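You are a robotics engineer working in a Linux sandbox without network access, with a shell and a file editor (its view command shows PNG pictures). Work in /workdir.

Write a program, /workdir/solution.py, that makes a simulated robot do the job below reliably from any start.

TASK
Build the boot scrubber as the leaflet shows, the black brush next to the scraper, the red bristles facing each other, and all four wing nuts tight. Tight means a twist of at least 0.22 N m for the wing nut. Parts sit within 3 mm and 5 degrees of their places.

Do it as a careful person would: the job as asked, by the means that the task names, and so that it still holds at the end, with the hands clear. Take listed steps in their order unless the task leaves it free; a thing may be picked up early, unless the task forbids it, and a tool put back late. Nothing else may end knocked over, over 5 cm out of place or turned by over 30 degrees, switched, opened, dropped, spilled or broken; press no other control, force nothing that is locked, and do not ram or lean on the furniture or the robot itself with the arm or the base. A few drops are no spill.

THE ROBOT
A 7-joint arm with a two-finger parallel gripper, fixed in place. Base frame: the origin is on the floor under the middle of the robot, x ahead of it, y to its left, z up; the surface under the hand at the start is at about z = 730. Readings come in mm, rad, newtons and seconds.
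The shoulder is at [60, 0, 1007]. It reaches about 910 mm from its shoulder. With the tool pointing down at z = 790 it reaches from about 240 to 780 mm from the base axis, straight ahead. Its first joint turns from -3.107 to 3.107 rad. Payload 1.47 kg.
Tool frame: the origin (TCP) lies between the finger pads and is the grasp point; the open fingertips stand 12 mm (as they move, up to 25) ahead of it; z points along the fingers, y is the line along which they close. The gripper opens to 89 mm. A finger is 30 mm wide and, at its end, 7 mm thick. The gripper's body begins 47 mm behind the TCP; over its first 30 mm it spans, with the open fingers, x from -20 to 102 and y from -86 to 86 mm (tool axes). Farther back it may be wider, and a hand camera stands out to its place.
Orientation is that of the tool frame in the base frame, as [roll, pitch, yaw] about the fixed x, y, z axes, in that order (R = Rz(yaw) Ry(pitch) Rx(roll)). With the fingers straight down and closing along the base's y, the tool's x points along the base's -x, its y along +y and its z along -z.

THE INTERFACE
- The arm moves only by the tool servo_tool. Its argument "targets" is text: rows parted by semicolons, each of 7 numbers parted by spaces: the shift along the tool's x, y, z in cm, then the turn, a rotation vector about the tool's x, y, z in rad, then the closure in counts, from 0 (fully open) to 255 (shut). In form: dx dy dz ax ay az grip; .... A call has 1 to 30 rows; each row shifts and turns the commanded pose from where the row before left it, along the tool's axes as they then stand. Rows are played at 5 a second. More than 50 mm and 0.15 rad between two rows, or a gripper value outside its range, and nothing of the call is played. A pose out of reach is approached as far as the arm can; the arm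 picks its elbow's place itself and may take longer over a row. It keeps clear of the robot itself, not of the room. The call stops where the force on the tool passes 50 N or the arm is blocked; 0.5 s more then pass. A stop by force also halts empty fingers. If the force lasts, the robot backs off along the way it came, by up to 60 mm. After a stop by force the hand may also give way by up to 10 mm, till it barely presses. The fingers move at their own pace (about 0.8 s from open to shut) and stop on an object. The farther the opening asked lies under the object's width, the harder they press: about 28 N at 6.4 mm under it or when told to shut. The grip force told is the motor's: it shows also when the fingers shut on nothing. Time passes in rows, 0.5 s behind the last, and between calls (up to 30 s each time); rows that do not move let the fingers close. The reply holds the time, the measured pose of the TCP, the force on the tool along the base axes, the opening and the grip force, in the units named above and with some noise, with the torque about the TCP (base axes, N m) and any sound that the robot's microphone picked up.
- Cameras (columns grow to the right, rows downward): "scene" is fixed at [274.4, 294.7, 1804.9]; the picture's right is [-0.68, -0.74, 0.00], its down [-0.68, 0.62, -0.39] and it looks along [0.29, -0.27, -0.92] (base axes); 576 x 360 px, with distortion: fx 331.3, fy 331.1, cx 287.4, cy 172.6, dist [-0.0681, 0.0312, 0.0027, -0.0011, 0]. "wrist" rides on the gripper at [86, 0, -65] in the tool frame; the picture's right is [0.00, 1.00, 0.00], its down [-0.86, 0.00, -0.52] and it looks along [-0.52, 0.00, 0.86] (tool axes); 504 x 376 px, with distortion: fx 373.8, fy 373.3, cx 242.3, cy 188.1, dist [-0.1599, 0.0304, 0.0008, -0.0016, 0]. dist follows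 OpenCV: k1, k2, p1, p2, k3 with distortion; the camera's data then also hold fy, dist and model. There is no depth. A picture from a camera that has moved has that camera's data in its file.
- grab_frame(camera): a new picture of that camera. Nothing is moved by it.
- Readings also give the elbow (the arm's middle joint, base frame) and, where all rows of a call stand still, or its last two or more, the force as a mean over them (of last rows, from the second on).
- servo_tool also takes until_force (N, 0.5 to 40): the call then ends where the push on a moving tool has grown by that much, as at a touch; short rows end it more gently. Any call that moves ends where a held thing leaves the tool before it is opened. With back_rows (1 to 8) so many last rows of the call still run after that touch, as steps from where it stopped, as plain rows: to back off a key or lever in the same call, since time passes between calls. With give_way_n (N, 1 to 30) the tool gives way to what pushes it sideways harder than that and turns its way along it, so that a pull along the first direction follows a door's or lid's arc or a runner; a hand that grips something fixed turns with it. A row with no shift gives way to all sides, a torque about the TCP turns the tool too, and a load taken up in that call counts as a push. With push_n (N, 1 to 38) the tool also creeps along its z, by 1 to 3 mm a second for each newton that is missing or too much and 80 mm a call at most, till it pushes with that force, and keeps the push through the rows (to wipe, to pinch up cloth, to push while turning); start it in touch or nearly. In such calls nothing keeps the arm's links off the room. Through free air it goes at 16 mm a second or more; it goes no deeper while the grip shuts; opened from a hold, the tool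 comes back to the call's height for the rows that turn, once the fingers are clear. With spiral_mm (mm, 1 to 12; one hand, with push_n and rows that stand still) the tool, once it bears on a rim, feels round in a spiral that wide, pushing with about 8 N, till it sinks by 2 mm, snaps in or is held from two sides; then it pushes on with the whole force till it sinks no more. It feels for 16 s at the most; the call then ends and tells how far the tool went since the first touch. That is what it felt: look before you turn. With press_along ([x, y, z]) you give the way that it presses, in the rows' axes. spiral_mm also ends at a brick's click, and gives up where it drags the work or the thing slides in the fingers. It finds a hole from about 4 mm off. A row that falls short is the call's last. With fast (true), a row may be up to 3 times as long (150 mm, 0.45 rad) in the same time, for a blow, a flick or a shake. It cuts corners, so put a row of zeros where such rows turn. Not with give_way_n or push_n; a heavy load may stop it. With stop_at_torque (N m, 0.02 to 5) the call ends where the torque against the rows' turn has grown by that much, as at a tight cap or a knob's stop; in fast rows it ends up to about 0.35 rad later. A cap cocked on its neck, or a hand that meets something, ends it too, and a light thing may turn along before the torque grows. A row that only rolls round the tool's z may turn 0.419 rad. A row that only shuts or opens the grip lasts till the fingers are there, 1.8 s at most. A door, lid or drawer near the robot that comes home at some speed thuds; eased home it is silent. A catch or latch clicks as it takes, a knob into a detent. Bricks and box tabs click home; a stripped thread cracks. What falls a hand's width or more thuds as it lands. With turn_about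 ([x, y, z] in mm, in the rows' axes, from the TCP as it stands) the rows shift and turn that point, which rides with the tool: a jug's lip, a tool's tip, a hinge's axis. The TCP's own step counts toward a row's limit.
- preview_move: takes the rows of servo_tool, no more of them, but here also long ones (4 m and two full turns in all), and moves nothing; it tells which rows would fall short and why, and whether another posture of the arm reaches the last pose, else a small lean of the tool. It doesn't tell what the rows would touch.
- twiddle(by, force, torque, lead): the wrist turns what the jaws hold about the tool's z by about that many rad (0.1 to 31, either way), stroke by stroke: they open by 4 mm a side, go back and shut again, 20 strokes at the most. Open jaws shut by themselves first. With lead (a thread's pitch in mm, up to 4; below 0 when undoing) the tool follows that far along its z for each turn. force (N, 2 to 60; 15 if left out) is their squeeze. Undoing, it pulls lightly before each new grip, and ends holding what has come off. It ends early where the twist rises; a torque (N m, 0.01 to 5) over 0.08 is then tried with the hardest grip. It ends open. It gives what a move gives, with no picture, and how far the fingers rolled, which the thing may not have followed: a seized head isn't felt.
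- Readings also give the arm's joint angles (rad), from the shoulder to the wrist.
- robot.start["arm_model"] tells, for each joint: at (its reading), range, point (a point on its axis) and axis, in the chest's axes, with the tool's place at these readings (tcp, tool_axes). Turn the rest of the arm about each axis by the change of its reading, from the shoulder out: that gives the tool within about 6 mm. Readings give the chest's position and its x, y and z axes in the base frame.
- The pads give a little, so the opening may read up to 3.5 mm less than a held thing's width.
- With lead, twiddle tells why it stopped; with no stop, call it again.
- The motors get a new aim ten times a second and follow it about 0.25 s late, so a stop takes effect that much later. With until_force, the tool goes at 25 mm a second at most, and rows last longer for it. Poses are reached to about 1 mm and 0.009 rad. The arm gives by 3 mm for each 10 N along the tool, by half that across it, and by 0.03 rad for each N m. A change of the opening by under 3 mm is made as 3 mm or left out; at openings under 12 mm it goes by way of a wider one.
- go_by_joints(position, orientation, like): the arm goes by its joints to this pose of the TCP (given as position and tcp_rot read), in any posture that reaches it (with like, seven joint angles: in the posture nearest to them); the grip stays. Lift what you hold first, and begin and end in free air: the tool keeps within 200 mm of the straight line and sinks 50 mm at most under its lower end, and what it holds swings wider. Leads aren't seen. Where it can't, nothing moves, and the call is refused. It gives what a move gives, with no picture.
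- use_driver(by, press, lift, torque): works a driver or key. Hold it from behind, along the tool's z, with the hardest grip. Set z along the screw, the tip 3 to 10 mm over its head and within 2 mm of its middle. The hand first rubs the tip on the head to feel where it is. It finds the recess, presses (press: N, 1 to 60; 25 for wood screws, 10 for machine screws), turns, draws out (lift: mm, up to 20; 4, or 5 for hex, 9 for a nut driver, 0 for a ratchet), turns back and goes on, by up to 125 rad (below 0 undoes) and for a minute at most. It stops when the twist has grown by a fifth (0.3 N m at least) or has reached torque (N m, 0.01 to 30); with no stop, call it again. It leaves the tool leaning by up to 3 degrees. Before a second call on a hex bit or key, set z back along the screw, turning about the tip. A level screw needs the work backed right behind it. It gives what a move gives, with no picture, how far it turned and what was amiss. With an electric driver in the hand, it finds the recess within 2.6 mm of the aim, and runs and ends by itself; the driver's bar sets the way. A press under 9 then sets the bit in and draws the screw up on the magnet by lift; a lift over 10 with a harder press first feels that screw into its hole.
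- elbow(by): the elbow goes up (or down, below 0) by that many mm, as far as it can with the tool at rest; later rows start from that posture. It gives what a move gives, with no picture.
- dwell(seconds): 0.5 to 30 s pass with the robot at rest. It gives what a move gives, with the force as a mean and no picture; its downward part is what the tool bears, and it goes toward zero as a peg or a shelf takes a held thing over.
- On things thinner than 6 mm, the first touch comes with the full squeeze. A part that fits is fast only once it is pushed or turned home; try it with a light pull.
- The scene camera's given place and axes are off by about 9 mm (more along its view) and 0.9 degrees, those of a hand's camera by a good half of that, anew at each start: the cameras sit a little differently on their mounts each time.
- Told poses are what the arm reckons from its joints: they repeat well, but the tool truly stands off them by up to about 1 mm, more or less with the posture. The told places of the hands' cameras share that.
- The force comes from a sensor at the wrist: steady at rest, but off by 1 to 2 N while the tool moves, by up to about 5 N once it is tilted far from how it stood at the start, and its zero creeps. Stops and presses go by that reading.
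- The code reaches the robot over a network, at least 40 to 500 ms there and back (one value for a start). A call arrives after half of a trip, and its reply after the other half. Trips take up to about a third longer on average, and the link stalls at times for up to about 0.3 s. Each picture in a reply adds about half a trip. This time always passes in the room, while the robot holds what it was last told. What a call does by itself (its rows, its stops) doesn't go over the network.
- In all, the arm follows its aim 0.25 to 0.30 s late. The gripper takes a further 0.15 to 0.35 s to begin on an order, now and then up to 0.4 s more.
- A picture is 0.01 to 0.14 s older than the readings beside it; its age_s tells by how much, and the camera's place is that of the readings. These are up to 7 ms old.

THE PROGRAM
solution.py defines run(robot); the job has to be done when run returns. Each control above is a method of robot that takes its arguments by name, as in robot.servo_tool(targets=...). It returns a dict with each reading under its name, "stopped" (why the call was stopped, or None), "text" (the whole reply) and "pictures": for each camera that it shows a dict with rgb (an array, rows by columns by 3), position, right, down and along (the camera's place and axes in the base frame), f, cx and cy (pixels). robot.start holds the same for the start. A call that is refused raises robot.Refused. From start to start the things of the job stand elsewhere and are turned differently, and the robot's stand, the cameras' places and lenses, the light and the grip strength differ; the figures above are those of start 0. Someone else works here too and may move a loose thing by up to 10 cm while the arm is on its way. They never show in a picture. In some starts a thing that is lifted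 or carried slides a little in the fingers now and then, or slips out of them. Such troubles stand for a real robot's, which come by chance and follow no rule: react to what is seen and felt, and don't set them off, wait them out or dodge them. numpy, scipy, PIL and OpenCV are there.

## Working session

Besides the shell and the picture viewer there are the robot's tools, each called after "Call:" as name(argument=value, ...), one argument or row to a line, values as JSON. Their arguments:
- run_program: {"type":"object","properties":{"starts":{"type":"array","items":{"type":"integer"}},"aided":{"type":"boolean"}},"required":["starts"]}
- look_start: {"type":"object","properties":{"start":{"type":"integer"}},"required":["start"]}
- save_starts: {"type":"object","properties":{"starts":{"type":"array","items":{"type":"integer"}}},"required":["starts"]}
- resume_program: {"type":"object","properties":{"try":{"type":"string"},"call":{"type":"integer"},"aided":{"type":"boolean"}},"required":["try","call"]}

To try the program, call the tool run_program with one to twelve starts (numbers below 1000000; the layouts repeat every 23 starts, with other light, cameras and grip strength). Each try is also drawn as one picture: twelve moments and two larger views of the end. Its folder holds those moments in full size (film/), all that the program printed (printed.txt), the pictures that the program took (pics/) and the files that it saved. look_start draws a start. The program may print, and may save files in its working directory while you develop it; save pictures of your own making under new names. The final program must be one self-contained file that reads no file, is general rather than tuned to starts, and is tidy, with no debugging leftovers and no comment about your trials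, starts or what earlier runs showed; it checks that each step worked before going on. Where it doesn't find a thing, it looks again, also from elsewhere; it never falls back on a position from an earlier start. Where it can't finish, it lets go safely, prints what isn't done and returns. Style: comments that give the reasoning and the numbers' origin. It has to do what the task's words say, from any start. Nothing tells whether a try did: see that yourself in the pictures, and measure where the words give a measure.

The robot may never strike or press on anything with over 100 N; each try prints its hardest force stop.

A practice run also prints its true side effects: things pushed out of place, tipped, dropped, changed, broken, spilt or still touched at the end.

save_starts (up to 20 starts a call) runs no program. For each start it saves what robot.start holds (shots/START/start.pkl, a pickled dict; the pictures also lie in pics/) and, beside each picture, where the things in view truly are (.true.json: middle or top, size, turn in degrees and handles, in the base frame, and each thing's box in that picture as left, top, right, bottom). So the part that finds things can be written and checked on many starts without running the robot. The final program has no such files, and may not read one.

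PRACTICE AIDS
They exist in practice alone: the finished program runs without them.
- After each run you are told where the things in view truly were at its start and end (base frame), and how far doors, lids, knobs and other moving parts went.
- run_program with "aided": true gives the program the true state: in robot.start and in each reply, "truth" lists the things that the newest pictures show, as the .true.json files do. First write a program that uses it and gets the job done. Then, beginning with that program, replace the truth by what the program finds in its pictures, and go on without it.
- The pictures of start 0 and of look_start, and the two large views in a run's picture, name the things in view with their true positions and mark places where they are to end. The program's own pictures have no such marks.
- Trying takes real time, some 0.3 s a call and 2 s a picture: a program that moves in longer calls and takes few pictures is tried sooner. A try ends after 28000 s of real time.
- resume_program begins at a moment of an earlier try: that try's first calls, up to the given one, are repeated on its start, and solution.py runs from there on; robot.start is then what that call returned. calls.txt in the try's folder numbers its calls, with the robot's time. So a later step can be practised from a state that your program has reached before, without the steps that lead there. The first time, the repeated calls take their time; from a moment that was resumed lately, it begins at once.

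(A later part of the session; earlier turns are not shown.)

Call:
run_program(
  starts=[3025,3026,3027,3028,3029,3030,3031,3032,3033,3034],
  aided=false,
)

```text
start 3025: the program ran to its end; ended at 1378 s after 640 calls; force stops 0; side effects: none; picture: runs/050_start3025/film.png
truly, at the start (base frame, mm): black sole brush middle [812.0, -343.0, 760.0], turned -89.0 degrees; brown sole brush middle [706.0, -359.0, 760.0], turned -90.0 degrees; brown sole brush middle [634.0, -359.0, 760.0], turned -90.0 degrees; mud scraper middle [573.0, -359.0, 766.0], turned -90.0 degrees; side brush middle [707.0, 313.0, 758.0], turned -97.0 degrees; clamp strip middle [698.0, 113.0, 751.0], turned -90.0 degrees; side brush middle [698.0, 196.0, 758.0], turned -90.0 degrees; clamp strip middle [698.0, -231.0, 751.0], turned -90.0 degrees; spacer tube middle [565.0, 287.0, 759.0], turned 103.0 degrees; spacer tube middle [557.0, 355.0, 739.0], turned 10.0 degrees; spacer tube middle [530.0, 54.0, 759.0], turned -34.0 degrees; spacer tube middle [512.0, -8.0, 759.0], turned -122.0 degrees; wing nut middle [507.0, -137.0, 749.0], turned 141.0 degrees; wing nut middle [444.0, -218.0, 738.0], turned 61.0 degrees; wing nut middle [518.0, -350.0, 751.0], turned -90.0 degrees; wing nut middle [482.0, -396.0, 739.0], turned -173.0 degrees
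truly, at the end (base frame, mm): black sole brush middle [623.0, -59.0, 767.0], turned -90.0 degrees; brown sole brush middle [747.0, -59.0, 767.0], turned -90.0 degrees; brown sole brush middle [685.0, -59.0, 767.0], turned -90.0 degrees; mud scraper middle [574.0, -58.0, 773.0], turned -90.0 degrees; side brush middle [685.0, -137.0, 801.0], turned 90.0 degrees; clamp strip middle [685.0, 33.0, 819.0], turned -90.0 degrees; side brush middle [685.0, 20.0, 801.0], turned -90.0 degrees; clamp strip middle [685.0, -152.0, 819.0], turned -90.0 degrees; spacer tube middle [752.0, 33.0, 766.0], turned 66.0 degrees; spacer tube middle [752.0, -150.0, 766.0], turned -112.0 degrees; spacer tube middle [616.0, -150.0, 766.0], turned -82.0 degrees; spacer tube middle [616.0, 33.0, 766.0], turned -111.0 degrees; wing nut middle [752.0, 33.0, 831.0], turned -42.0 degrees; wing nut middle [616.0, 33.0, 831.0], turned 140.0 degrees; wing nut middle [616.0, -151.0, 831.0], turned -54.0 degrees; wing nut middle [752.0, -151.0, 831.0], turned 126.0 degrees
The boot scrubber is built. Its wing nuts hold 0.53, 0.51, 0.41, 0.44 N m.

start 3026: the program ran to its end; ended at 1309 s after 647 calls; force stops 0; side effects: none; picture: runs/050_start3026/film.png
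truly, at the start (base frame, mm): black sole brush middle [764.0, -349.0, 760.0], turned -85.0 degrees; brown sole brush middle [706.0, -359.0, 760.0], turned -90.0 degrees; brown sole brush middle [634.0, -359.0, 760.0], turned -90.0 degrees; mud scraper middle [573.0, -359.0, 766.0], turned -90.0 degrees; side brush middle [698.0, 288.0, 758.0], turned -90.0 degrees; clamp strip middle [698.0, 113.0, 751.0], turned -90.0 degrees; side brush middle [698.0, 196.0, 758.0], turned -90.0 degrees; clamp strip middle [698.0, -231.0, 751.0], turned -90.0 degrees; spacer tube middle [517.0, 359.0, 739.0], turned -168.0 degrees; spacer tube middle [576.0, 310.0, 759.0], turned -68.0 degrees; spacer tube middle [455.0, 55.0, 739.0], turned -101.0 degrees; spacer tube middle [465.0, -17.0, 748.0], turned 173.0 degrees; wing nut middle [508.0, -248.0, 749.0], turned -136.0 degrees; wing nut middle [418.0, -262.0, 738.0], turned 54.0 degrees; wing nut middle [444.0, -355.0, 738.0], turned 53.0 degrees; wing nut middle [530.0, -386.0, 749.0], turned 81.0 degrees
truly, at the end (base frame, mm): black sole brush middle [623.0, -58.0, 767.0], turned -90.0 degrees; brown sole brush middle [747.0, -58.0, 767.0], turned 90.0 degrees; brown sole brush middle [685.0, -58.0, 767.0], turned 90.0 degrees; mud scraper middle [575.0, -58.0, 773.0], turned -90.0 degrees; side brush middle [686.0, -137.0, 801.0], turned 90.0 degrees; clamp strip middle [686.0, 34.0, 819.0], turned -90.0 degrees; side brush middle [686.0, 20.0, 801.0], turned -90.0 degrees; clamp strip middle [686.0, -151.0, 819.0], turned -90.0 degrees; spacer tube middle [753.0, -151.0, 766.0], turned -60.0 degrees; spacer tube middle [753.0, 33.0, 766.0], turned -82.0 degrees; spacer tube middle [617.0, -151.0, 766.0], turned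 -64.0 degrees; spacer tube middle [617.0, 33.0, 766.0], turned 174.0 degrees; wing nut middle [617.0, 34.0, 831.0], turned -41.0 degrees; wing nut middle [617.0, -150.0, 831.0], turned -58.0 degrees; wing nut middle [753.0, -150.0, 831.0], turned 154.0 degrees; wing nut middle [753.0, 34.0, 831.0], turned 141.0 degrees
Starting over on building in a brown sole brush: it is not where it was.
Starting over on building in a wing nut: it is not where it was.
Starting over on building in a wing nut: a move was stopped (stopped in row 7: the held thing left the tool; the commanded pose is now the measured one).
The boot scrubber is built. Its wing nuts hold 0.47, 0.48, 0.52, 0.48 N m.

start 3027: the program ran to its end; ended at 1462 s after 698 calls; force stops 0; side effects: none; picture: runs/050_start3027/film.png
truly, at the start (base frame, mm): black sole brush middle [778.0, -259.0, 760.0], turned -90.0 degrees; brown sole brush middle [706.0, -259.0, 760.0], turned -90.0 degrees; brown sole brush middle [634.0, -259.0, 760.0], turned -90.0 degrees; mud scraper middle [573.0, -259.0, 766.0], turned -90.0 degrees; side brush middle [698.0, 388.0, 758.0], turned -90.0 degrees; clamp strip middle [698.0, 213.0, 751.0], turned -90.0 degrees; side brush middle [698.0, 296.0, 758.0], turned -90.0 degrees; clamp strip middle [698.0, -131.0, 751.0], turned -90.0 degrees; spacer tube middle [464.0, 427.0, 739.0], turned -100.0 degrees; spacer tube middle [562.0, 390.0, 759.0], turned 39.0 degrees; spacer tube middle [504.0, 169.0, 759.0], turned 147.0 degrees; spacer tube middle [441.0, 78.0, 748.0], turned 17.0 degrees; wing nut middle [419.0, -98.0, 738.0], turned 40.0 degrees; wing nut middle [511.0, -118.0, 749.0], turned 50.0 degrees; wing nut middle [507.0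, -253.0, 749.0], turned -178.0 degrees; wing nut middle [423.0, -286.0, 738.0], turned -8.0 degrees
truly, at the end (base frame, mm): black sole brush middle [623.0, 41.0, 767.0], turned 90.0 degrees; brown sole brush middle [747.0, 41.0, 767.0], turned 90.0 degrees; brown sole brush middle [685.0, 41.0, 767.0], turned 90.0 degrees; mud scraper middle [575.0, 41.0, 773.0], turned -90.0 degrees; side brush middle [686.0, -37.0, 801.0], turned 90.0 degrees; clamp strip middle [686.0, 134.0, 819.0], turned -90.0 degrees; side brush middle [686.0, 120.0, 801.0], turned -90.0 degrees; clamp strip middle [685.0, -51.0, 819.0], turned -90.0 degrees; spacer tube middle [752.0, 133.0, 766.0], turned -59.0 degrees; spacer tube middle [753.0, -50.0, 766.0], turned -8.0 degrees; spacer tube middle [617.0, -51.0, 766.0], turned 118.0 degrees; spacer tube middle [617.0, 133.0, 766.0], turned 24.0 degrees; wing nut middle [617.0, -51.0, 831.0], turned 136.0 degrees; wing nut middle [753.0, -50.0, 831.0], turned 135.0 degrees; wing nut middle [753.0, 134.0, 831.0], turned 153.0 degrees; wing nut middle [617.0, 133.0, 831.0], turned 150.0 degrees
Starting over on building in a black sole brush: a move was stopped (the held thing left the tool; the commanded pose is now the measured one).
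Starting over on building in a side brush: a move was stopped (stopped in row 6: the held thing left the tool; the commanded pose is now the measured one).
Starting over on building in a side brush: it is not where it was.
Starting over on building in a wing nut: a move was stopped (stopped in row 5: the held thing left the tool; the commanded pose is now the measured one).
Starting over on building in a wing nut: it is not where it was.
Starting over on building in a wing nut: the fingers closed to 10.9 mm.
Starting over on building in a wing nut: the fingers closed to 3.6 mm.
Starting over on building in a wing nut: it is not where it was.
The boot scrubber is built. Its wing nuts hold 0.57, 0.55, 0.53, 0.52 N m.

start 3028: the program ran to its end; ended at 1440 s after 577 calls; force stops 0; side effects: none; picture: runs/050_start3028/film.png
truly, at the start (base frame, mm): black sole brush middle [801.0, -343.0, 760.0], turned -2.0 degrees; brown sole brush middle [706.0, -359.0, 760.0], turned -90.0 degrees; brown sole brush middle [634.0, -359.0, 760.0], turned -90.0 degrees; mud scraper middle [573.0, -359.0, 766.0], turned -90.0 degrees; side brush middle [719.0, 300.0, 758.0], turned 68.0 degrees; clamp strip middle [698.0, 113.0, 751.0], turned -90.0 degrees; side brush middle [698.0, 196.0, 758.0], turned -90.0 degrees; clamp strip middle [698.0, -231.0, 751.0], turned -90.0 degrees; spacer tube middle [516.0, 329.0, 759.0], turned -76.0 degrees; spacer tube middle [577.0, 312.0, 759.0], turned 102.0 degrees; spacer tube middle [504.0, 93.0, 759.0], turned 147.0 degrees; spacer tube middle [509.0, 40.0, 759.0], turned -96.0 degrees; wing nut middle [469.0, -196.0, 738.0], turned -58.0 degrees; wing nut middle [430.0, -268.0, 738.0], turned 26.0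 degrees; wing nut middle [504.0, -283.0, 749.0], turned 71.0 degrees; wing nut middle [482.0, -404.0, 739.0], turned -5.0 degrees
truly, at the end (base frame, mm): black sole brush middle [623.0, -58.0, 767.0], turned -90.0 degrees; brown sole brush middle [747.0, -58.0, 767.0], turned -90.0 degrees; brown sole brush middle [685.0, -58.0, 767.0], turned -90.0 degrees; mud scraper middle [575.0, -59.0, 773.0], turned -90.0 degrees; side brush middle [686.0, -137.0, 801.0], turned 90.0 degrees; clamp strip middle [686.0, 34.0, 819.0], turned -90.0 degrees; side brush middle [686.0, 19.0, 801.0], turned -90.0 degrees; clamp strip middle [685.0, -151.0, 819.0], turned -90.0 degrees; spacer tube middle [617.0, -150.0, 766.0], turned -125.0 degrees; spacer tube middle [753.0, -150.0, 766.0], turned 52.0 degrees; spacer tube middle [753.0, 33.0, 766.0], turned 129.0 degrees; spacer tube middle [617.0, 33.0, 766.0], turned -122.0 degrees; wing nut middle [617.0, 33.0, 831.0], turned 139.0 degrees; wing nut middle [617.0, -151.0, 831.0], turned -56.0 degrees; wing nut middle [753.0, 33.0, 831.0], turned 138.0 degrees; wing nut middle [753.0, -151.0, 831.0], turned 124.0 degrees
Starting over on building in a wing nut: it is not where it was.
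The boot scrubber is built. Its wing nuts hold 0.56, 0.50, 0.42, 0.56 N m.

start 3029: the program ran to its end; ended at 1124 s after 568 calls; force stops 0; side effects: none; picture: runs/050_start3029/film.png
truly, at the start (base frame, mm): black sole brush middle [784.0, -338.0, 760.0], turned 118.0 degrees; brown sole brush middle [706.0, -359.0, 760.0], turned -90.0 degrees; brown sole brush middle [634.0, -359.0, 760.0], turned -90.0 degrees; mud scraper middle [573.0, -359.0, 766.0], turned -90.0 degrees; side brush middle [698.0, 288.0, 758.0], turned -90.0 degrees; clamp strip middle [698.0, 113.0, 751.0], turned -90.0 degrees; side brush middle [698.0, 196.0, 758.0], turned -90.0 degrees; clamp strip middle [698.0, -231.0, 751.0], turned -90.0 degrees; spacer tube middle [535.0, 321.0, 759.0], turned 88.0 degrees; spacer tube middle [483.0, 275.0, 748.0], turned -65.0 degrees; spacer tube middle [580.0, 189.0, 759.0], turned -143.0 degrees; spacer tube middle [451.0, 83.0, 748.0], turned 100.0 degrees; wing nut middle [487.0, -158.0, 739.0], turned 39.0 degrees; wing nut middle [420.0, -251.0, 738.0], turned 116.0 degrees; wing nut middle [425.0, -347.0, 738.0], turned 31.0 degrees; wing nut middle [424.0, -419.0, 738.0], turned -30.0 degrees
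truly, at the end (base frame, mm): black sole brush middle [623.0, -59.0, 767.0], turned 90.0 degrees; brown sole brush middle [747.0, -59.0, 767.0], turned -90.0 degrees; brown sole brush middle [685.0, -58.0, 767.0], turned -90.0 degrees; mud scraper middle [575.0, -58.0, 773.0], turned -90.0 degrees; side brush middle [686.0, -137.0, 801.0], turned 90.0 degrees; clamp strip middle [685.0, 34.0, 819.0], turned -90.0 degrees; side brush middle [686.0, 20.0, 801.0], turned -90.0 degrees; clamp strip middle [686.0, -151.0, 819.0], turned -90.0 degrees; spacer tube middle [753.0, -151.0, 766.0], turned 56.0 degrees; spacer tube middle [753.0, 33.0, 766.0], turned -88.0 degrees; spacer tube middle [617.0, -151.0, 766.0], turned -173.0 degrees; wing nut middle [617.0, 33.0, 831.0], turned 142.0 degrees; wing nut middle [617.0, -151.0, 831.0], turned 126.0 degrees; wing nut middle [753.0, 34.0, 831.0], turned 139.0 degrees; wing nut middle [753.0, -150.0, 831.0], turned 125.0 degrees; scrubber base middle [673.0, -59.0, 788.0], turned -90.0 degrees
The boot scrubber is built. Its wing nuts hold 0.46, 0.42, 0.38, 0.49 N m.

start 3030: the program ran to its end; ended at 1435 s after 688 calls; force stops 0; side effects: none; picture: runs/050_start3030/film.png
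truly, at the start (base frame, mm): black sole brush middle [786.0, -341.0, 760.0], turned -60.0 degrees; brown sole brush middle [706.0, -359.0, 760.0], turned -90.0 degrees; brown sole brush middle [634.0, -359.0, 760.0], turned -90.0 degrees; mud scraper middle [573.0, -359.0, 766.0], turned -90.0 degrees; side brush middle [656.0, 293.0, 758.0], turned -84.0 degrees; clamp strip middle [698.0, 113.0, 751.0], turned -90.0 degrees; side brush middle [698.0, 196.0, 758.0], turned -90.0 degrees; clamp strip middle [698.0, -231.0, 751.0], turned -90.0 degrees; spacer tube middle [515.0, 250.0, 759.0], turned 128.0 degrees; spacer tube middle [466.0, 313.0, 739.0], turned -81.0 degrees; spacer tube middle [503.0, 81.0, 759.0], turned 118.0 degrees; spacer tube middle [530.0, 5.0, 759.0], turned 123.0 degrees; wing nut middle [551.0, -256.0, 749.0], turned 109.0 degrees; wing nut middle [477.0, -291.0, 738.0], turned -159.0 degrees; wing nut middle [426.0, -319.0, 738.0], turned 116.0 degrees; wing nut middle [485.0, -383.0, 739.0], turned 165.0 degrees
truly, at the end (base frame, mm): black sole brush middle [623.0, -58.0, 767.0], turned -90.0 degrees; brown sole brush middle [747.0, -58.0, 767.0], turned -90.0 degrees; brown sole brush middle [685.0, -58.0, 767.0], turned 90.0 degrees; mud scraper middle [575.0, -58.0, 773.0], turned -90.0 degrees; side brush middle [686.0, 19.0, 801.0], turned -90.0 degrees; clamp strip middle [686.0, 34.0, 819.0], turned -90.0 degrees; side brush middle [686.0, -137.0, 801.0], turned 90.0 degrees; clamp strip middle [685.0, -151.0, 819.0], turned 90.0 degrees; spacer tube middle [753.0, 33.0, 766.0], turned 103.0 degrees; spacer tube middle [753.0, -151.0, 766.0], turned -2.0 degrees; spacer tube middle [616.0, 34.0, 766.0], turned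 107.0 degrees; spacer tube middle [617.0, -150.0, 766.0], turned 142.0 degrees; wing nut middle [753.0, 33.0, 831.0], turned 139.0 degrees; wing nut middle [617.0, 33.0, 831.0], turned 141.0 degrees; wing nut middle [617.0, -151.0, 831.0], turned 126.0 degrees; wing nut middle [753.0, -151.0, 831.0], turned 125.0 degrees
Starting over on building in a clamp strip: a move was stopped (stopped in row 4: the held thing left the tool; the commanded pose is now the measured one).
Starting over on building in a wing nut: a move was stopped (stopped in row 7: the held thing left the tool; the commanded pose is now the measured one).
Starting over on building in a wing nut: a move was stopped (stopped in row 5: the held thing left the tool; the commanded pose is now the measured one).
Starting over on building in a wing nut: the fingers closed to 14.8 mm.
Starting over on building in a wing nut: it is not where it was.
The boot scrubber is built. Its wing nuts hold 0.49, 0.45, 0.44, 0.42 N m.

start 3031: the program ran to its end; ended at 1228 s after 585 calls; force stops 0; side effects: none; picture: runs/050_start3031/film.png
truly, at the start (base frame, mm): black sole brush middle [778.0, -359.0, 760.0], turned -90.0 degrees; brown sole brush middle [706.0, -359.0, 760.0], turned -90.0 degrees; brown sole brush middle [626.0, -328.0, 760.0], turned 98.0 degrees; mud scraper middle [573.0, -359.0, 766.0], turned -90.0 degrees; side brush middle [708.0, 307.0, 758.0], turned 108.0 degrees; clamp strip middle [698.0, 113.0, 751.0], turned -90.0 degrees; side brush middle [698.0, 196.0, 758.0], turned -90.0 degrees; clamp strip middle [698.0, -231.0, 751.0], turned -90.0 degrees; spacer tube middle [559.0, 327.0, 759.0], turned 125.0 degrees; spacer tube middle [565.0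, 252.0, 759.0], turned 57.0 degrees; spacer tube middle [424.0, 38.0, 748.0], turned 65.0 degrees; spacer tube middle [467.0, 169.0, 748.0], turned 106.0 degrees; wing nut middle [415.0, -177.0, 738.0], turned 49.0 degrees; wing nut middle [450.0, -307.0, 738.0], turned 72.0 degrees; wing nut middle [518.0, -350.0, 751.0], turned -90.0 degrees; wing nut middle [424.0, -378.0, 738.0], turned -43.0 degrees
truly, at the end (base frame, mm): black sole brush middle [623.0, -59.0, 767.0], turned -90.0 degrees; brown sole brush middle [747.0, -59.0, 767.0], turned -90.0 degrees; brown sole brush middle [685.0, -59.0, 767.0], turned -90.0 degrees; mud scraper middle [575.0, -59.0, 773.0], turned -90.0 degrees; side brush middle [686.0, -137.0, 801.0], turned 90.0 degrees; clamp strip middle [685.0, 33.0, 819.0], turned -90.0 degrees; side brush middle [685.0, 19.0, 801.0], turned -90.0 degrees; clamp strip middle [685.0, -151.0, 819.0], turned -90.0 degrees; spacer tube middle [753.0, -151.0, 766.0], turned 89.0 degrees; spacer tube middle [753.0, 33.0, 766.0], turned 25.0 degrees; spacer tube middle [617.0, -151.0, 766.0], turned 53.0 degrees; spacer tube middle [616.0, 33.0, 766.0], turned 73.0 degrees; wing nut middle [617.0, 33.0, 831.0], turned 137.0 degrees; wing nut middle [753.0, -151.0, 831.0], turned 126.0 degrees; wing nut middle [617.0, -151.0, 831.0], turned -58.0 degrees; wing nut middle [753.0, 33.0, 831.0], turned 134.0 degrees
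Starting over on building in a black sole brush: the fingers met something.
Starting over on building in a black sole brush: it is not where it was.
Starting over on building in a wing nut: a move was stopped (stopped in row 7: the held thing left the tool; the commanded pose is now the measured one).
The boot scrubber is built. Its wing nuts hold 0.51, 0.47, 0.55, 0.42 N m.

start 3032: the program ran to its end; ended at 1317 s after 610 calls; force stops 0; side effects: none; picture: runs/050_start3032/film.png
truly, at the start (base frame, mm): black sole brush middle [778.0, -359.0, 760.0], turned -90.0 degrees; brown sole brush middle [706.0, -359.0, 760.0], turned -90.0 degrees; brown sole brush middle [634.0, -359.0, 760.0], turned -90.0 degrees; mud scraper middle [573.0, -359.0, 766.0], turned -90.0 degrees; side brush middle [698.0, 288.0, 758.0], turned -90.0 degrees; clamp strip middle [698.0, 113.0, 751.0], turned -90.0 degrees; side brush middle [698.0, 196.0, 758.0], turned -90.0 degrees; clamp strip middle [698.0, -231.0, 751.0], turned -90.0 degrees; spacer tube middle [553.0, 241.0, 759.0], turned 63.0 degrees; spacer tube middle [465.0, 320.0, 739.0], turned -73.0 degrees; spacer tube middle [466.0, 159.0, 739.0], turned -81.0 degrees; spacer tube middle [471.0, -5.0, 748.0], turned 159.0 degrees; wing nut middle [496.0, -133.0, 749.0], turned 4.0 degrees; wing nut middle [556.0, -263.0, 749.0], turned -13.0 degrees; wing nut middle [424.0, -314.0, 738.0], turned -92.0 degrees; wing nut middle [451.0, -404.0, 738.0], turned -122.0 degrees
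truly, at the end (base frame, mm): black sole brush middle [623.0, -58.0, 767.0], turned -90.0 degrees; brown sole brush middle [747.0, -58.0, 767.0], turned -90.0 degrees; brown sole brush middle [685.0, -59.0, 767.0], turned 90.0 degrees; mud scraper middle [574.0, -58.0, 773.0], turned -90.0 degrees; side brush middle [685.0, -137.0, 801.0], turned 90.0 degrees; clamp strip middle [685.0, 34.0, 819.0], turned -90.0 degrees; side brush middle [685.0, 20.0, 801.0], turned -90.0 degrees; clamp strip middle [685.0, -151.0, 819.0], turned -90.0 degrees; spacer tube middle [752.0, 34.0, 766.0], turned 33.0 degrees; spacer tube middle [753.0, -150.0, 766.0], turned -89.0 degrees; spacer tube middle [617.0, -150.0, 766.0], turned -131.0 degrees; spacer tube middle [617.0, 34.0, 766.0], turned 156.0 degrees; wing nut middle [617.0, 33.0, 831.0], turned 142.0 degrees; wing nut middle [753.0, -150.0, 831.0], turned 120.0 degrees; wing nut middle [617.0, -151.0, 831.0], turned 128.0 degrees; wing nut middle [753.0, 34.0, 831.0], turned -42.0 degrees
Starting over on building in a black sole brush: it is not where it was.
Starting over on building in a wing nut: a move was stopped (stopped in row 7: the held thing left the tool; the commanded pose is now the measured one).
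The boot scrubber is built. Its wing nuts hold 0.50, 0.40, 0.57, 0.44 N m.

start 3033: the program ran to its end; ended at 1161 s after 578 calls; force stops 0; side effects: none; picture: runs/050_start3033/film.png
truly, at the start (base frame, mm): black sole brush middle [778.0, -309.0, 760.0], turned -90.0 degrees; brown sole brush middle [706.0, -309.0, 760.0], turned -90.0 degrees; brown sole brush middle [634.0, -309.0, 760.0], turned -90.0 degrees; mud scraper middle [573.0, -309.0, 766.0], turned -90.0 degrees; side brush middle [698.0, 338.0, 758.0], turned -90.0 degrees; clamp strip middle [698.0, 163.0, 751.0], turned -90.0 degrees; side brush middle [698.0, 246.0, 758.0], turned -90.0 degrees; clamp strip middle [698.0, -181.0, 751.0], turned -90.0 degrees; spacer tube middle [548.0, 407.0, 739.0], turned 1.0 degrees; spacer tube middle [533.0, 290.0, 759.0], turned -90.0 degrees; spacer tube middle [568.0, 249.0, 759.0], turned 27.0 degrees; spacer tube middle [519.0, 119.0, 759.0], turned 37.0 degrees; wing nut middle [547.0, -184.0, 749.0], turned 18.0 degrees; wing nut middle [518.0, -232.0, 751.0], turned -90.0 degrees; wing nut middle [436.0, -255.0, 738.0], turned -137.0 degrees; wing nut middle [506.0, -366.0, 749.0], turned -21.0 degrees
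truly, at the end (base frame, mm): black sole brush middle [624.0, -8.0, 767.0], turned -90.0 degrees; brown sole brush middle [748.0, -9.0, 767.0], turned -90.0 degrees; brown sole brush middle [686.0, -8.0, 767.0], turned -90.0 degrees; mud scraper middle [575.0, -9.0, 773.0], turned -90.0 degrees; side brush middle [686.0, -87.0, 801.0], turned 90.0 degrees; clamp strip middle [685.0, 84.0, 819.0], turned -90.0 degrees; side brush middle [686.0, 69.0, 801.0], turned -90.0 degrees; clamp strip middle [686.0, -100.0, 819.0], turned -90.0 degrees; spacer tube middle [753.0, -100.0, 766.0], turned -85.0 degrees; spacer tube middle [617.0, -100.0, 766.0], turned -125.0 degrees; spacer tube middle [753.0, 83.0, 766.0], turned -3.0 degrees; spacer tube middle [618.0, 84.0, 766.0], turned 23.0 degrees; wing nut middle [753.0, -101.0, 831.0], turned 125.0 degrees; wing nut middle [617.0, -101.0, 831.0], turned -55.0 degrees; wing nut middle [617.0, 83.0, 831.0], turned 151.0 degrees; wing nut middle [753.0, 83.0, 831.0], turned 136.0 degrees
Starting over on building in a side brush: it is not where it was.
Starting over on building in a wing nut: a move was stopped (stopped in row 7: the held thing left the tool; the commanded pose is now the measured one).
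The boot scrubber is built. Its wing nuts hold 0.42, 0.53, 0.59, 0.39 N m.

start 3034: the program ran to its end; ended at 1141 s after 565 calls; force stops 0; side effects: none; picture: runs/050_start3034/film.png
truly, at the start (base frame, mm): black sole brush middle [778.0, -309.0, 760.0], turned -90.0 degrees; brown sole brush middle [706.0, -309.0, 760.0], turned -90.0 degrees; brown sole brush middle [634.0, -309.0, 760.0], turned -90.0 degrees; mud scraper middle [573.0, -309.0, 766.0], turned -90.0 degrees; side brush middle [698.0, 338.0, 758.0], turned -90.0 degrees; clamp strip middle [698.0, 163.0, 751.0], turned -90.0 degrees; side brush middle [698.0, 246.0, 758.0], turned -90.0 degrees; clamp strip middle [698.0, -181.0, 751.0], turned -90.0 degrees; spacer tube middle [556.0, 294.0, 759.0], turned -168.0 degrees; spacer tube middle [569.0, 350.0, 759.0], turned -106.0 degrees; spacer tube middle [457.0, 129.0, 748.0], turned -93.0 degrees; spacer tube middle [476.0, 198.0, 748.0], turned 38.0 degrees; wing nut middle [433.0, -87.0, 738.0], turned 57.0 degrees; wing nut middle [527.0, -183.0, 749.0], turned 99.0 degrees; wing nut middle [437.0, -266.0, 738.0], turned 76.0 degrees; wing nut middle [424.0, -361.0, 738.0], turned -176.0 degrees
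truly, at the end (base frame, mm): black sole brush middle [624.0, -8.0, 767.0], turned 90.0 degrees; brown sole brush middle [748.0, -9.0, 767.0], turned -90.0 degrees; brown sole brush middle [686.0, -9.0, 767.0], turned 90.0 degrees; mud scraper middle [575.0, -8.0, 773.0], turned -90.0 degrees; side brush middle [686.0, -87.0, 801.0], turned 90.0 degrees; clamp strip middle [686.0, 83.0, 819.0], turned -90.0 degrees; side brush middle [686.0, 70.0, 801.0], turned -90.0 degrees; clamp strip middle [686.0, -101.0, 819.0], turned -90.0 degrees; spacer tube middle [753.0, 83.0, 766.0], turned 168.0 degrees; spacer tube middle [753.0, -100.0, 766.0], turned -137.0 degrees; spacer tube middle [617.0, 83.0, 766.0], turned -101.0 degrees; spacer tube middle [618.0, -100.0, 766.0], turned -7.0 degrees; wing nut middle [617.0, -101.0, 831.0], turned 126.0 degrees; wing nut middle [753.0, -101.0, 831.0], turned 125.0 degrees; wing nut middle [617.0, 83.0, 831.0], turned -27.0 degrees; wing nut middle [753.0, 83.0, 831.0], turned 137.0 degrees
The boot scrubber is built. Its wing nuts hold 0.47, 0.51, 0.51, 0.54 N m.
```

```bash
cd /workdir; cmp final_046.py solution.py && echo same; for r in 046 050; do echo "== $r"; cat runs/${r}_start*/printed.txt | grep "Starting over" | sed -E 's/Starting over on building in a //; s/\(stopped in row [0-9]+: /(/; s/[0-9]+\.[0-9] mm/N mm/' | cut -c1-90 | sort | uniq -c | sort -rn; done; cat runs/0{46,50}_start*/printed.txt | grep -c "is built"; cat runs/0{46,50}_start*/printed.txt | grep "is built" | grep -oE "0\.[0-9]+" | sort | sed -n '1p;$p'; ls runs/050_start3029/film runs/050_start3029/pics | tail -40
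```

```text
same
== 046
     13 wing nut: a move was stopped (the held thing left the tool; the commanded pose is now the 
      7 wing nut: the fingers closed to N mm.
      3 wing nut: it is not where it was.
      2 spacer tube: it is not where it was.
      2 brown sole brush: it is not where it was.
      1 wing nut: the hand cannot get at it.
      1 clamp strip: the hand cannot get at it.
      1 brown sole brush: a move was stopped (the held thing left the tool; the commanded pose is 
      1 black sole brush: a move was stopped (the held thing left the tool; the commanded pose is 
== 050
      7 wing nut: a move was stopped (the held thing left the tool; the commanded pose is now the 
      5 wing nut: it is not where it was.
      3 wing nut: the fingers closed to N mm.
      2 side brush: it is not where it was.
      2 black sole brush: it is not where it was.
      1 side brush: a move was stopped (the held thing left the tool; the commanded pose is now th
      1 clamp strip: a move was stopped (the held thing left the tool; the commanded pose is now t
      1 brown sole brush: it is not where it was.
      1 black sole brush: the fingers met something.
      1 black sole brush: a move was stopped (the held thing left the tool; the commanded pose is 
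22
0.38
0.65
391_wrist.json
391_wrist.png
399_wrist.json
399_wrist.png
403_wrist.json
403_wrist.png
408_wrist.json
408_wrist.png
452_wrist.json
452_wrist.png
455_wrist.json
455_wrist.png
460_wrist.json
460_wrist.png
468_wrist.json
468_wrist.png
471_wrist.json
471_wrist.png
477_wrist.json
477_wrist.png
519_wrist.json
519_wrist.png
523_wrist.json
523_wrist.png
531_wrist.json
531_wrist.png
540_wrist.json
540_wrist.png
543_wrist.json
543_wrist.png
548_wrist.json
548_wrist.png
589_wrist.json
589_wrist.png
598_wrist.json
598_wrist.png
607_wrist.json
607_wrist.png
617_wrist.json
617_wrist.png
```

View /workdir/runs/050_start3029/film.png

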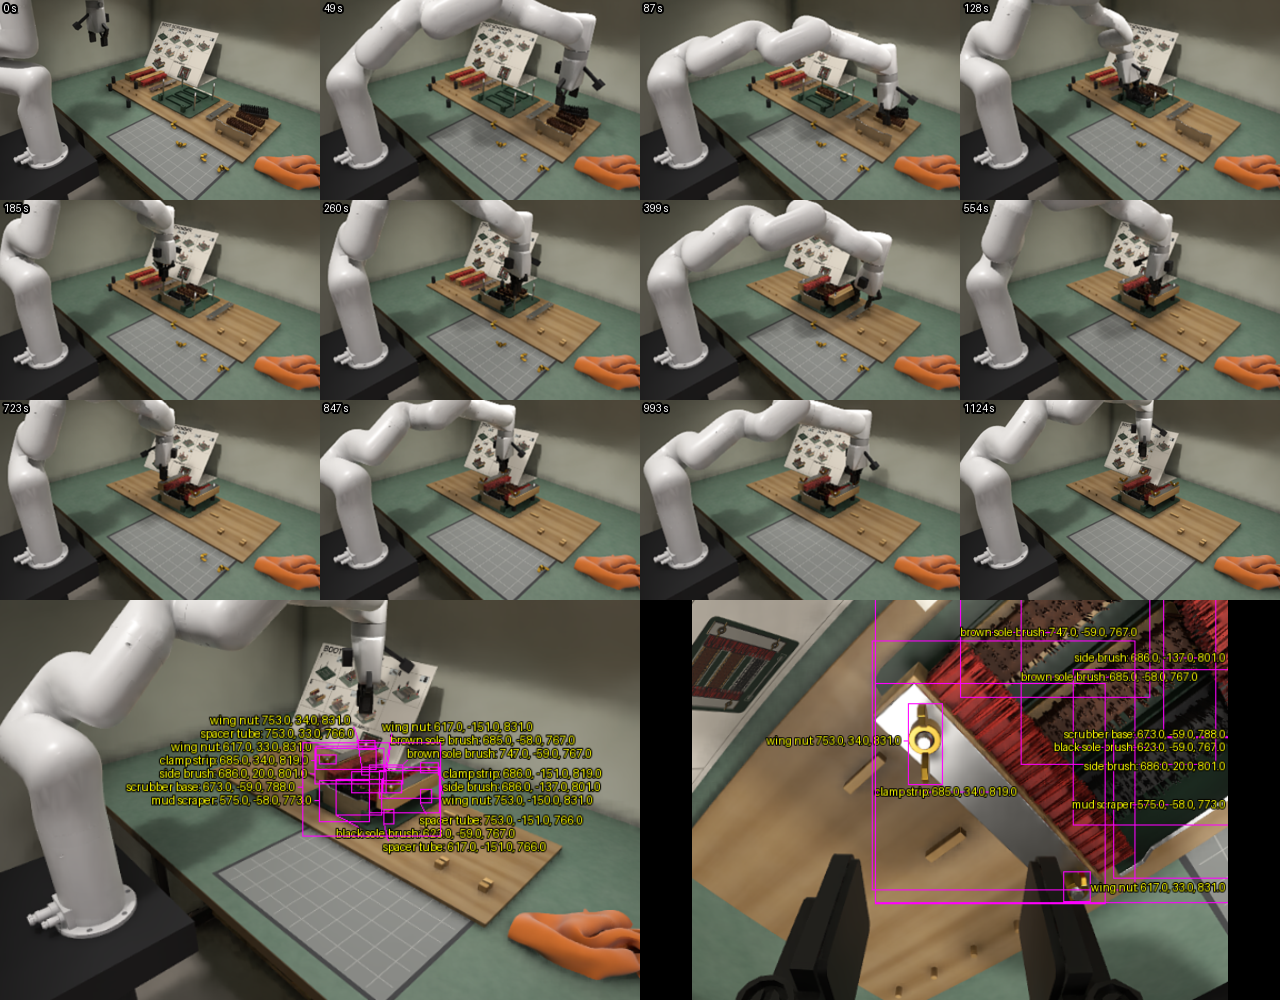

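```bash
cd /workdir; cat > /tmp/m.py <<'EOF'
import glob,json,numpy as np
from PIL import Image, ImageDraw
rows=[]
for run in ('050_start3029','046_start3023'):
    fs=sorted(glob.glob(f'runs/{run}/film/*'))
    print(run,[f.split('/')[-1] for f in fs])
    ps=sorted(glob.glob(f'runs/{run}/pics/*_wrist.png'))
    print(len(ps),[p.split('/')[-1][:3] for p in ps])
EOF
python3 /tmp/m.py; grep -n "grab_frame" runs/050_start3029/calls.txt | head -70 | cut -c1-80; cat runs/050_start3029/pics/391_wrist.json | head -30
```

```text
050_start3029 ['00_0s.png', '01_49s.png', '02_87s.png', '03_128s.png', '04_185s.png', '05_260s.png', '06_399s.png', '07_554s.png', '08_723s.png', '09_847s.png', '10_993s.png', '11_1124s.png']
76 ['000', '004', '006', '009', '011', '013', '016', '018', '021', '024', '028', '034', '047', '051', '057', '070', '074', '080', '094', '100', '113', '116', '122', '139', '141', '145', '150', '163', '165', '168', '174', '186', '188', '192', '197', '207', '210', '216', '231', '237', '254', '260', '272', '278', '290', '293', '298', '307', '310', '315', '358', '362', '369', '376', '380', '385', '391', '399', '403', '408', '452', '455', '460', '468', '471', '477', '519', '523', '531', '540', '543', '548', '589', '598', '607', '617']
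046_start3023 ['00_0s.png', '01_55s.png', '02_104s.png', '03_155s.png', '04_217s.png', '05_303s.png', '06_470s.png', '07_643s.png', '08_793s.png', '09_930s.png', '10_1147s.png', '11_1340s.png']
85 ['000', '004', '006', '009', '011', '014', '016', '018', '021', '024', '028', '034', '048', '052', '058', '071', '074', '082', '089', '093', '099', '112', '118', '130', '134', '139', '174', '176', '179', '185', '195', '197', '200', '205', '215', '217', '221', '226', '236', '239', '245', '260', '265', '272', '278', '300', '305', '318', '323', '335', '339', '344', '353', '356', '361', '406', '409', '419', '428', '431', '438', '442', '448', '456', '459', '464', '511', '514', '521', '528', '531', '537', '546', '549', '554', '597', '601', '607', '616', '619', '624', '665', '674', '683', '692']
3:3 5.2 s grab_frame
5:5 8.3 s grab_frame
7:7 13.3 s grab_frame
9:9 15.6 s grab_frame
11:11 18.3 s grab_frame
13:13 20.2 s grab_frame
15:15 23.1 s grab_frame
17:17 24.9 s grab_frame
19:19 44.3 s grab_frame
22:22 50.6 s grab_frame
27:27 59.3 s grab_frame
37:37 75.9 s grab_frame
40:40 81.2 s grab_frame
45:45 89.7 s grab_frame
55:55 107.5 s grab_frame
58:58 113.4 s grab_frame
63:63 122.9 s grab_frame
75:75 143.2 s grab_frame
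80:80 150.6 s grab_frame
91:91 167.4 s grab_frame
94:94 171.0 s grab_frame
99:99 178.8 s grab_frame
114:114 202.8 s grab_frame
116:116 205.3 s grab_frame
119:119 209.3 s grab_frame
124:124 218.0 s grab_frame
135:135 236.4 s grab_frame
137:137 239.1 s grab_frame
140:140 242.3 s grab_frame
145:145 250.2 s grab_frame
156:156 268.7 s grab_frame
158:158 270.7 s grab_frame
161:161 275.9 s grab_frame
166:166 283.6 s grab_frame
175:175 298.1 s grab_frame
178:178 301.9 s grab_frame
183:183 311.3 s grab_frame
197:197 336.9 s grab_frame
202:202 347.5 s grab_frame
218:218 372.6 s grab_frame
223:223 380.6 s grab_frame
235:235 398.6 s grab_frame
240:240 406.9 s grab_frame
251:251 424.5 s grab_frame
254:254 428.5 s grab_frame
259:259 437.9 s grab_frame
267:267 452.9 s grab_frame
270:270 457.1 s grab_frame
275:275 465.3 s grab_frame
314:314 574.8 s grab_frame
318:318 579.8 s grab_frame
324:324 589.6 s grab_frame
331:331 601.6 s grab_frame
335:335 610.4 s grab_frame
339:339 618.5 s grab_frame
345:345 632.6 s grab_frame
353:353 646.4 s grab_frame
356:356 650.3 s grab_frame
361:361 658.0 s grab_frame
402:402 766.5 s grab_frame
405:405 770.1 s grab_frame
410:410 781.4 s grab_frame
418:418 795.4 s grab_frame
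421:421 799.2 s grab_frame
426:426 807.6 s grab_frame
466:466 918.1 s grab_frame
470:470 923.9 s grab_frame
477:477 937.5 s grab_frame
485:485 951.5 s grab_frame
488:488 954.9 s grab_frame
{"position": [433.0, -123.4, 1068.1], "right": [0.9439, -0.3303, -0.0029], "down": [-0.2584, -0.733, -0.6292], "along": [0.2057, 0.5946, -0.7772], "f": 373.8, "cx": 242.3, "cy": 188.1, "fy": 373.3, "dist": [-0.1599, 0.0304, 0.0008, -0.0016, 0], "model": "radial", "age_s": 0.09}
```

```bash
cd /workdir; cat > /tmp/m.py <<'EOF'
from PIL import Image, ImageDraw
sel={'050_start3029':['186','188','192','197','207','210','216','231'],'046_start3023':['217','221','226','236','239','245','260','265']}
W,H=400,298
M=Image.new('RGB',(4*W,4*H))
i=0
for run,ns in sel.items():
    for n in ns:
        im=Image.open(f'runs/{run}/pics/{n}_wrist.png').convert('RGB').resize((W,H))
        ImageDraw.Draw(im).text((4,4),run[-4:]+' '+n,fill=(255,255,0))
        M.paste(im,((i%4)*W,(i//4)*H)); i+=1
M.save('/tmp/tubes.png')
EOF
python3 /tmp/m.py
```

```text
(no output)
```

View /tmp/tubes.png

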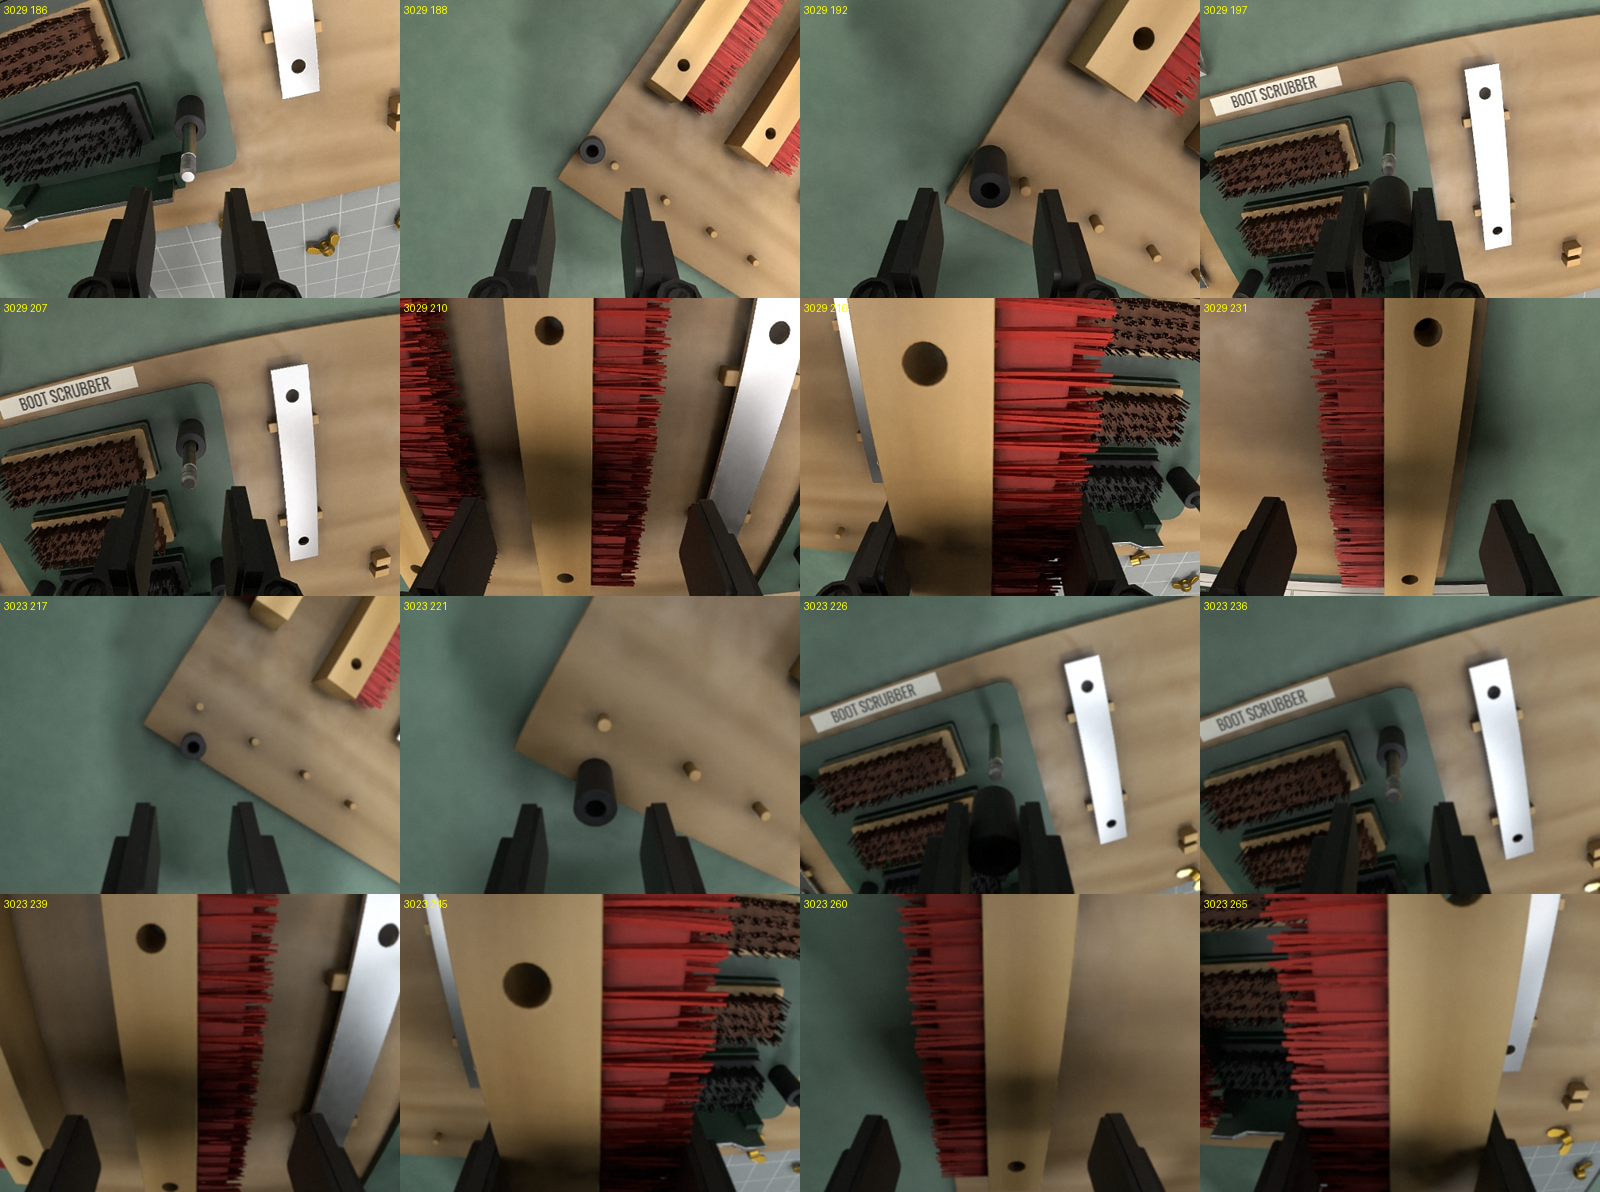

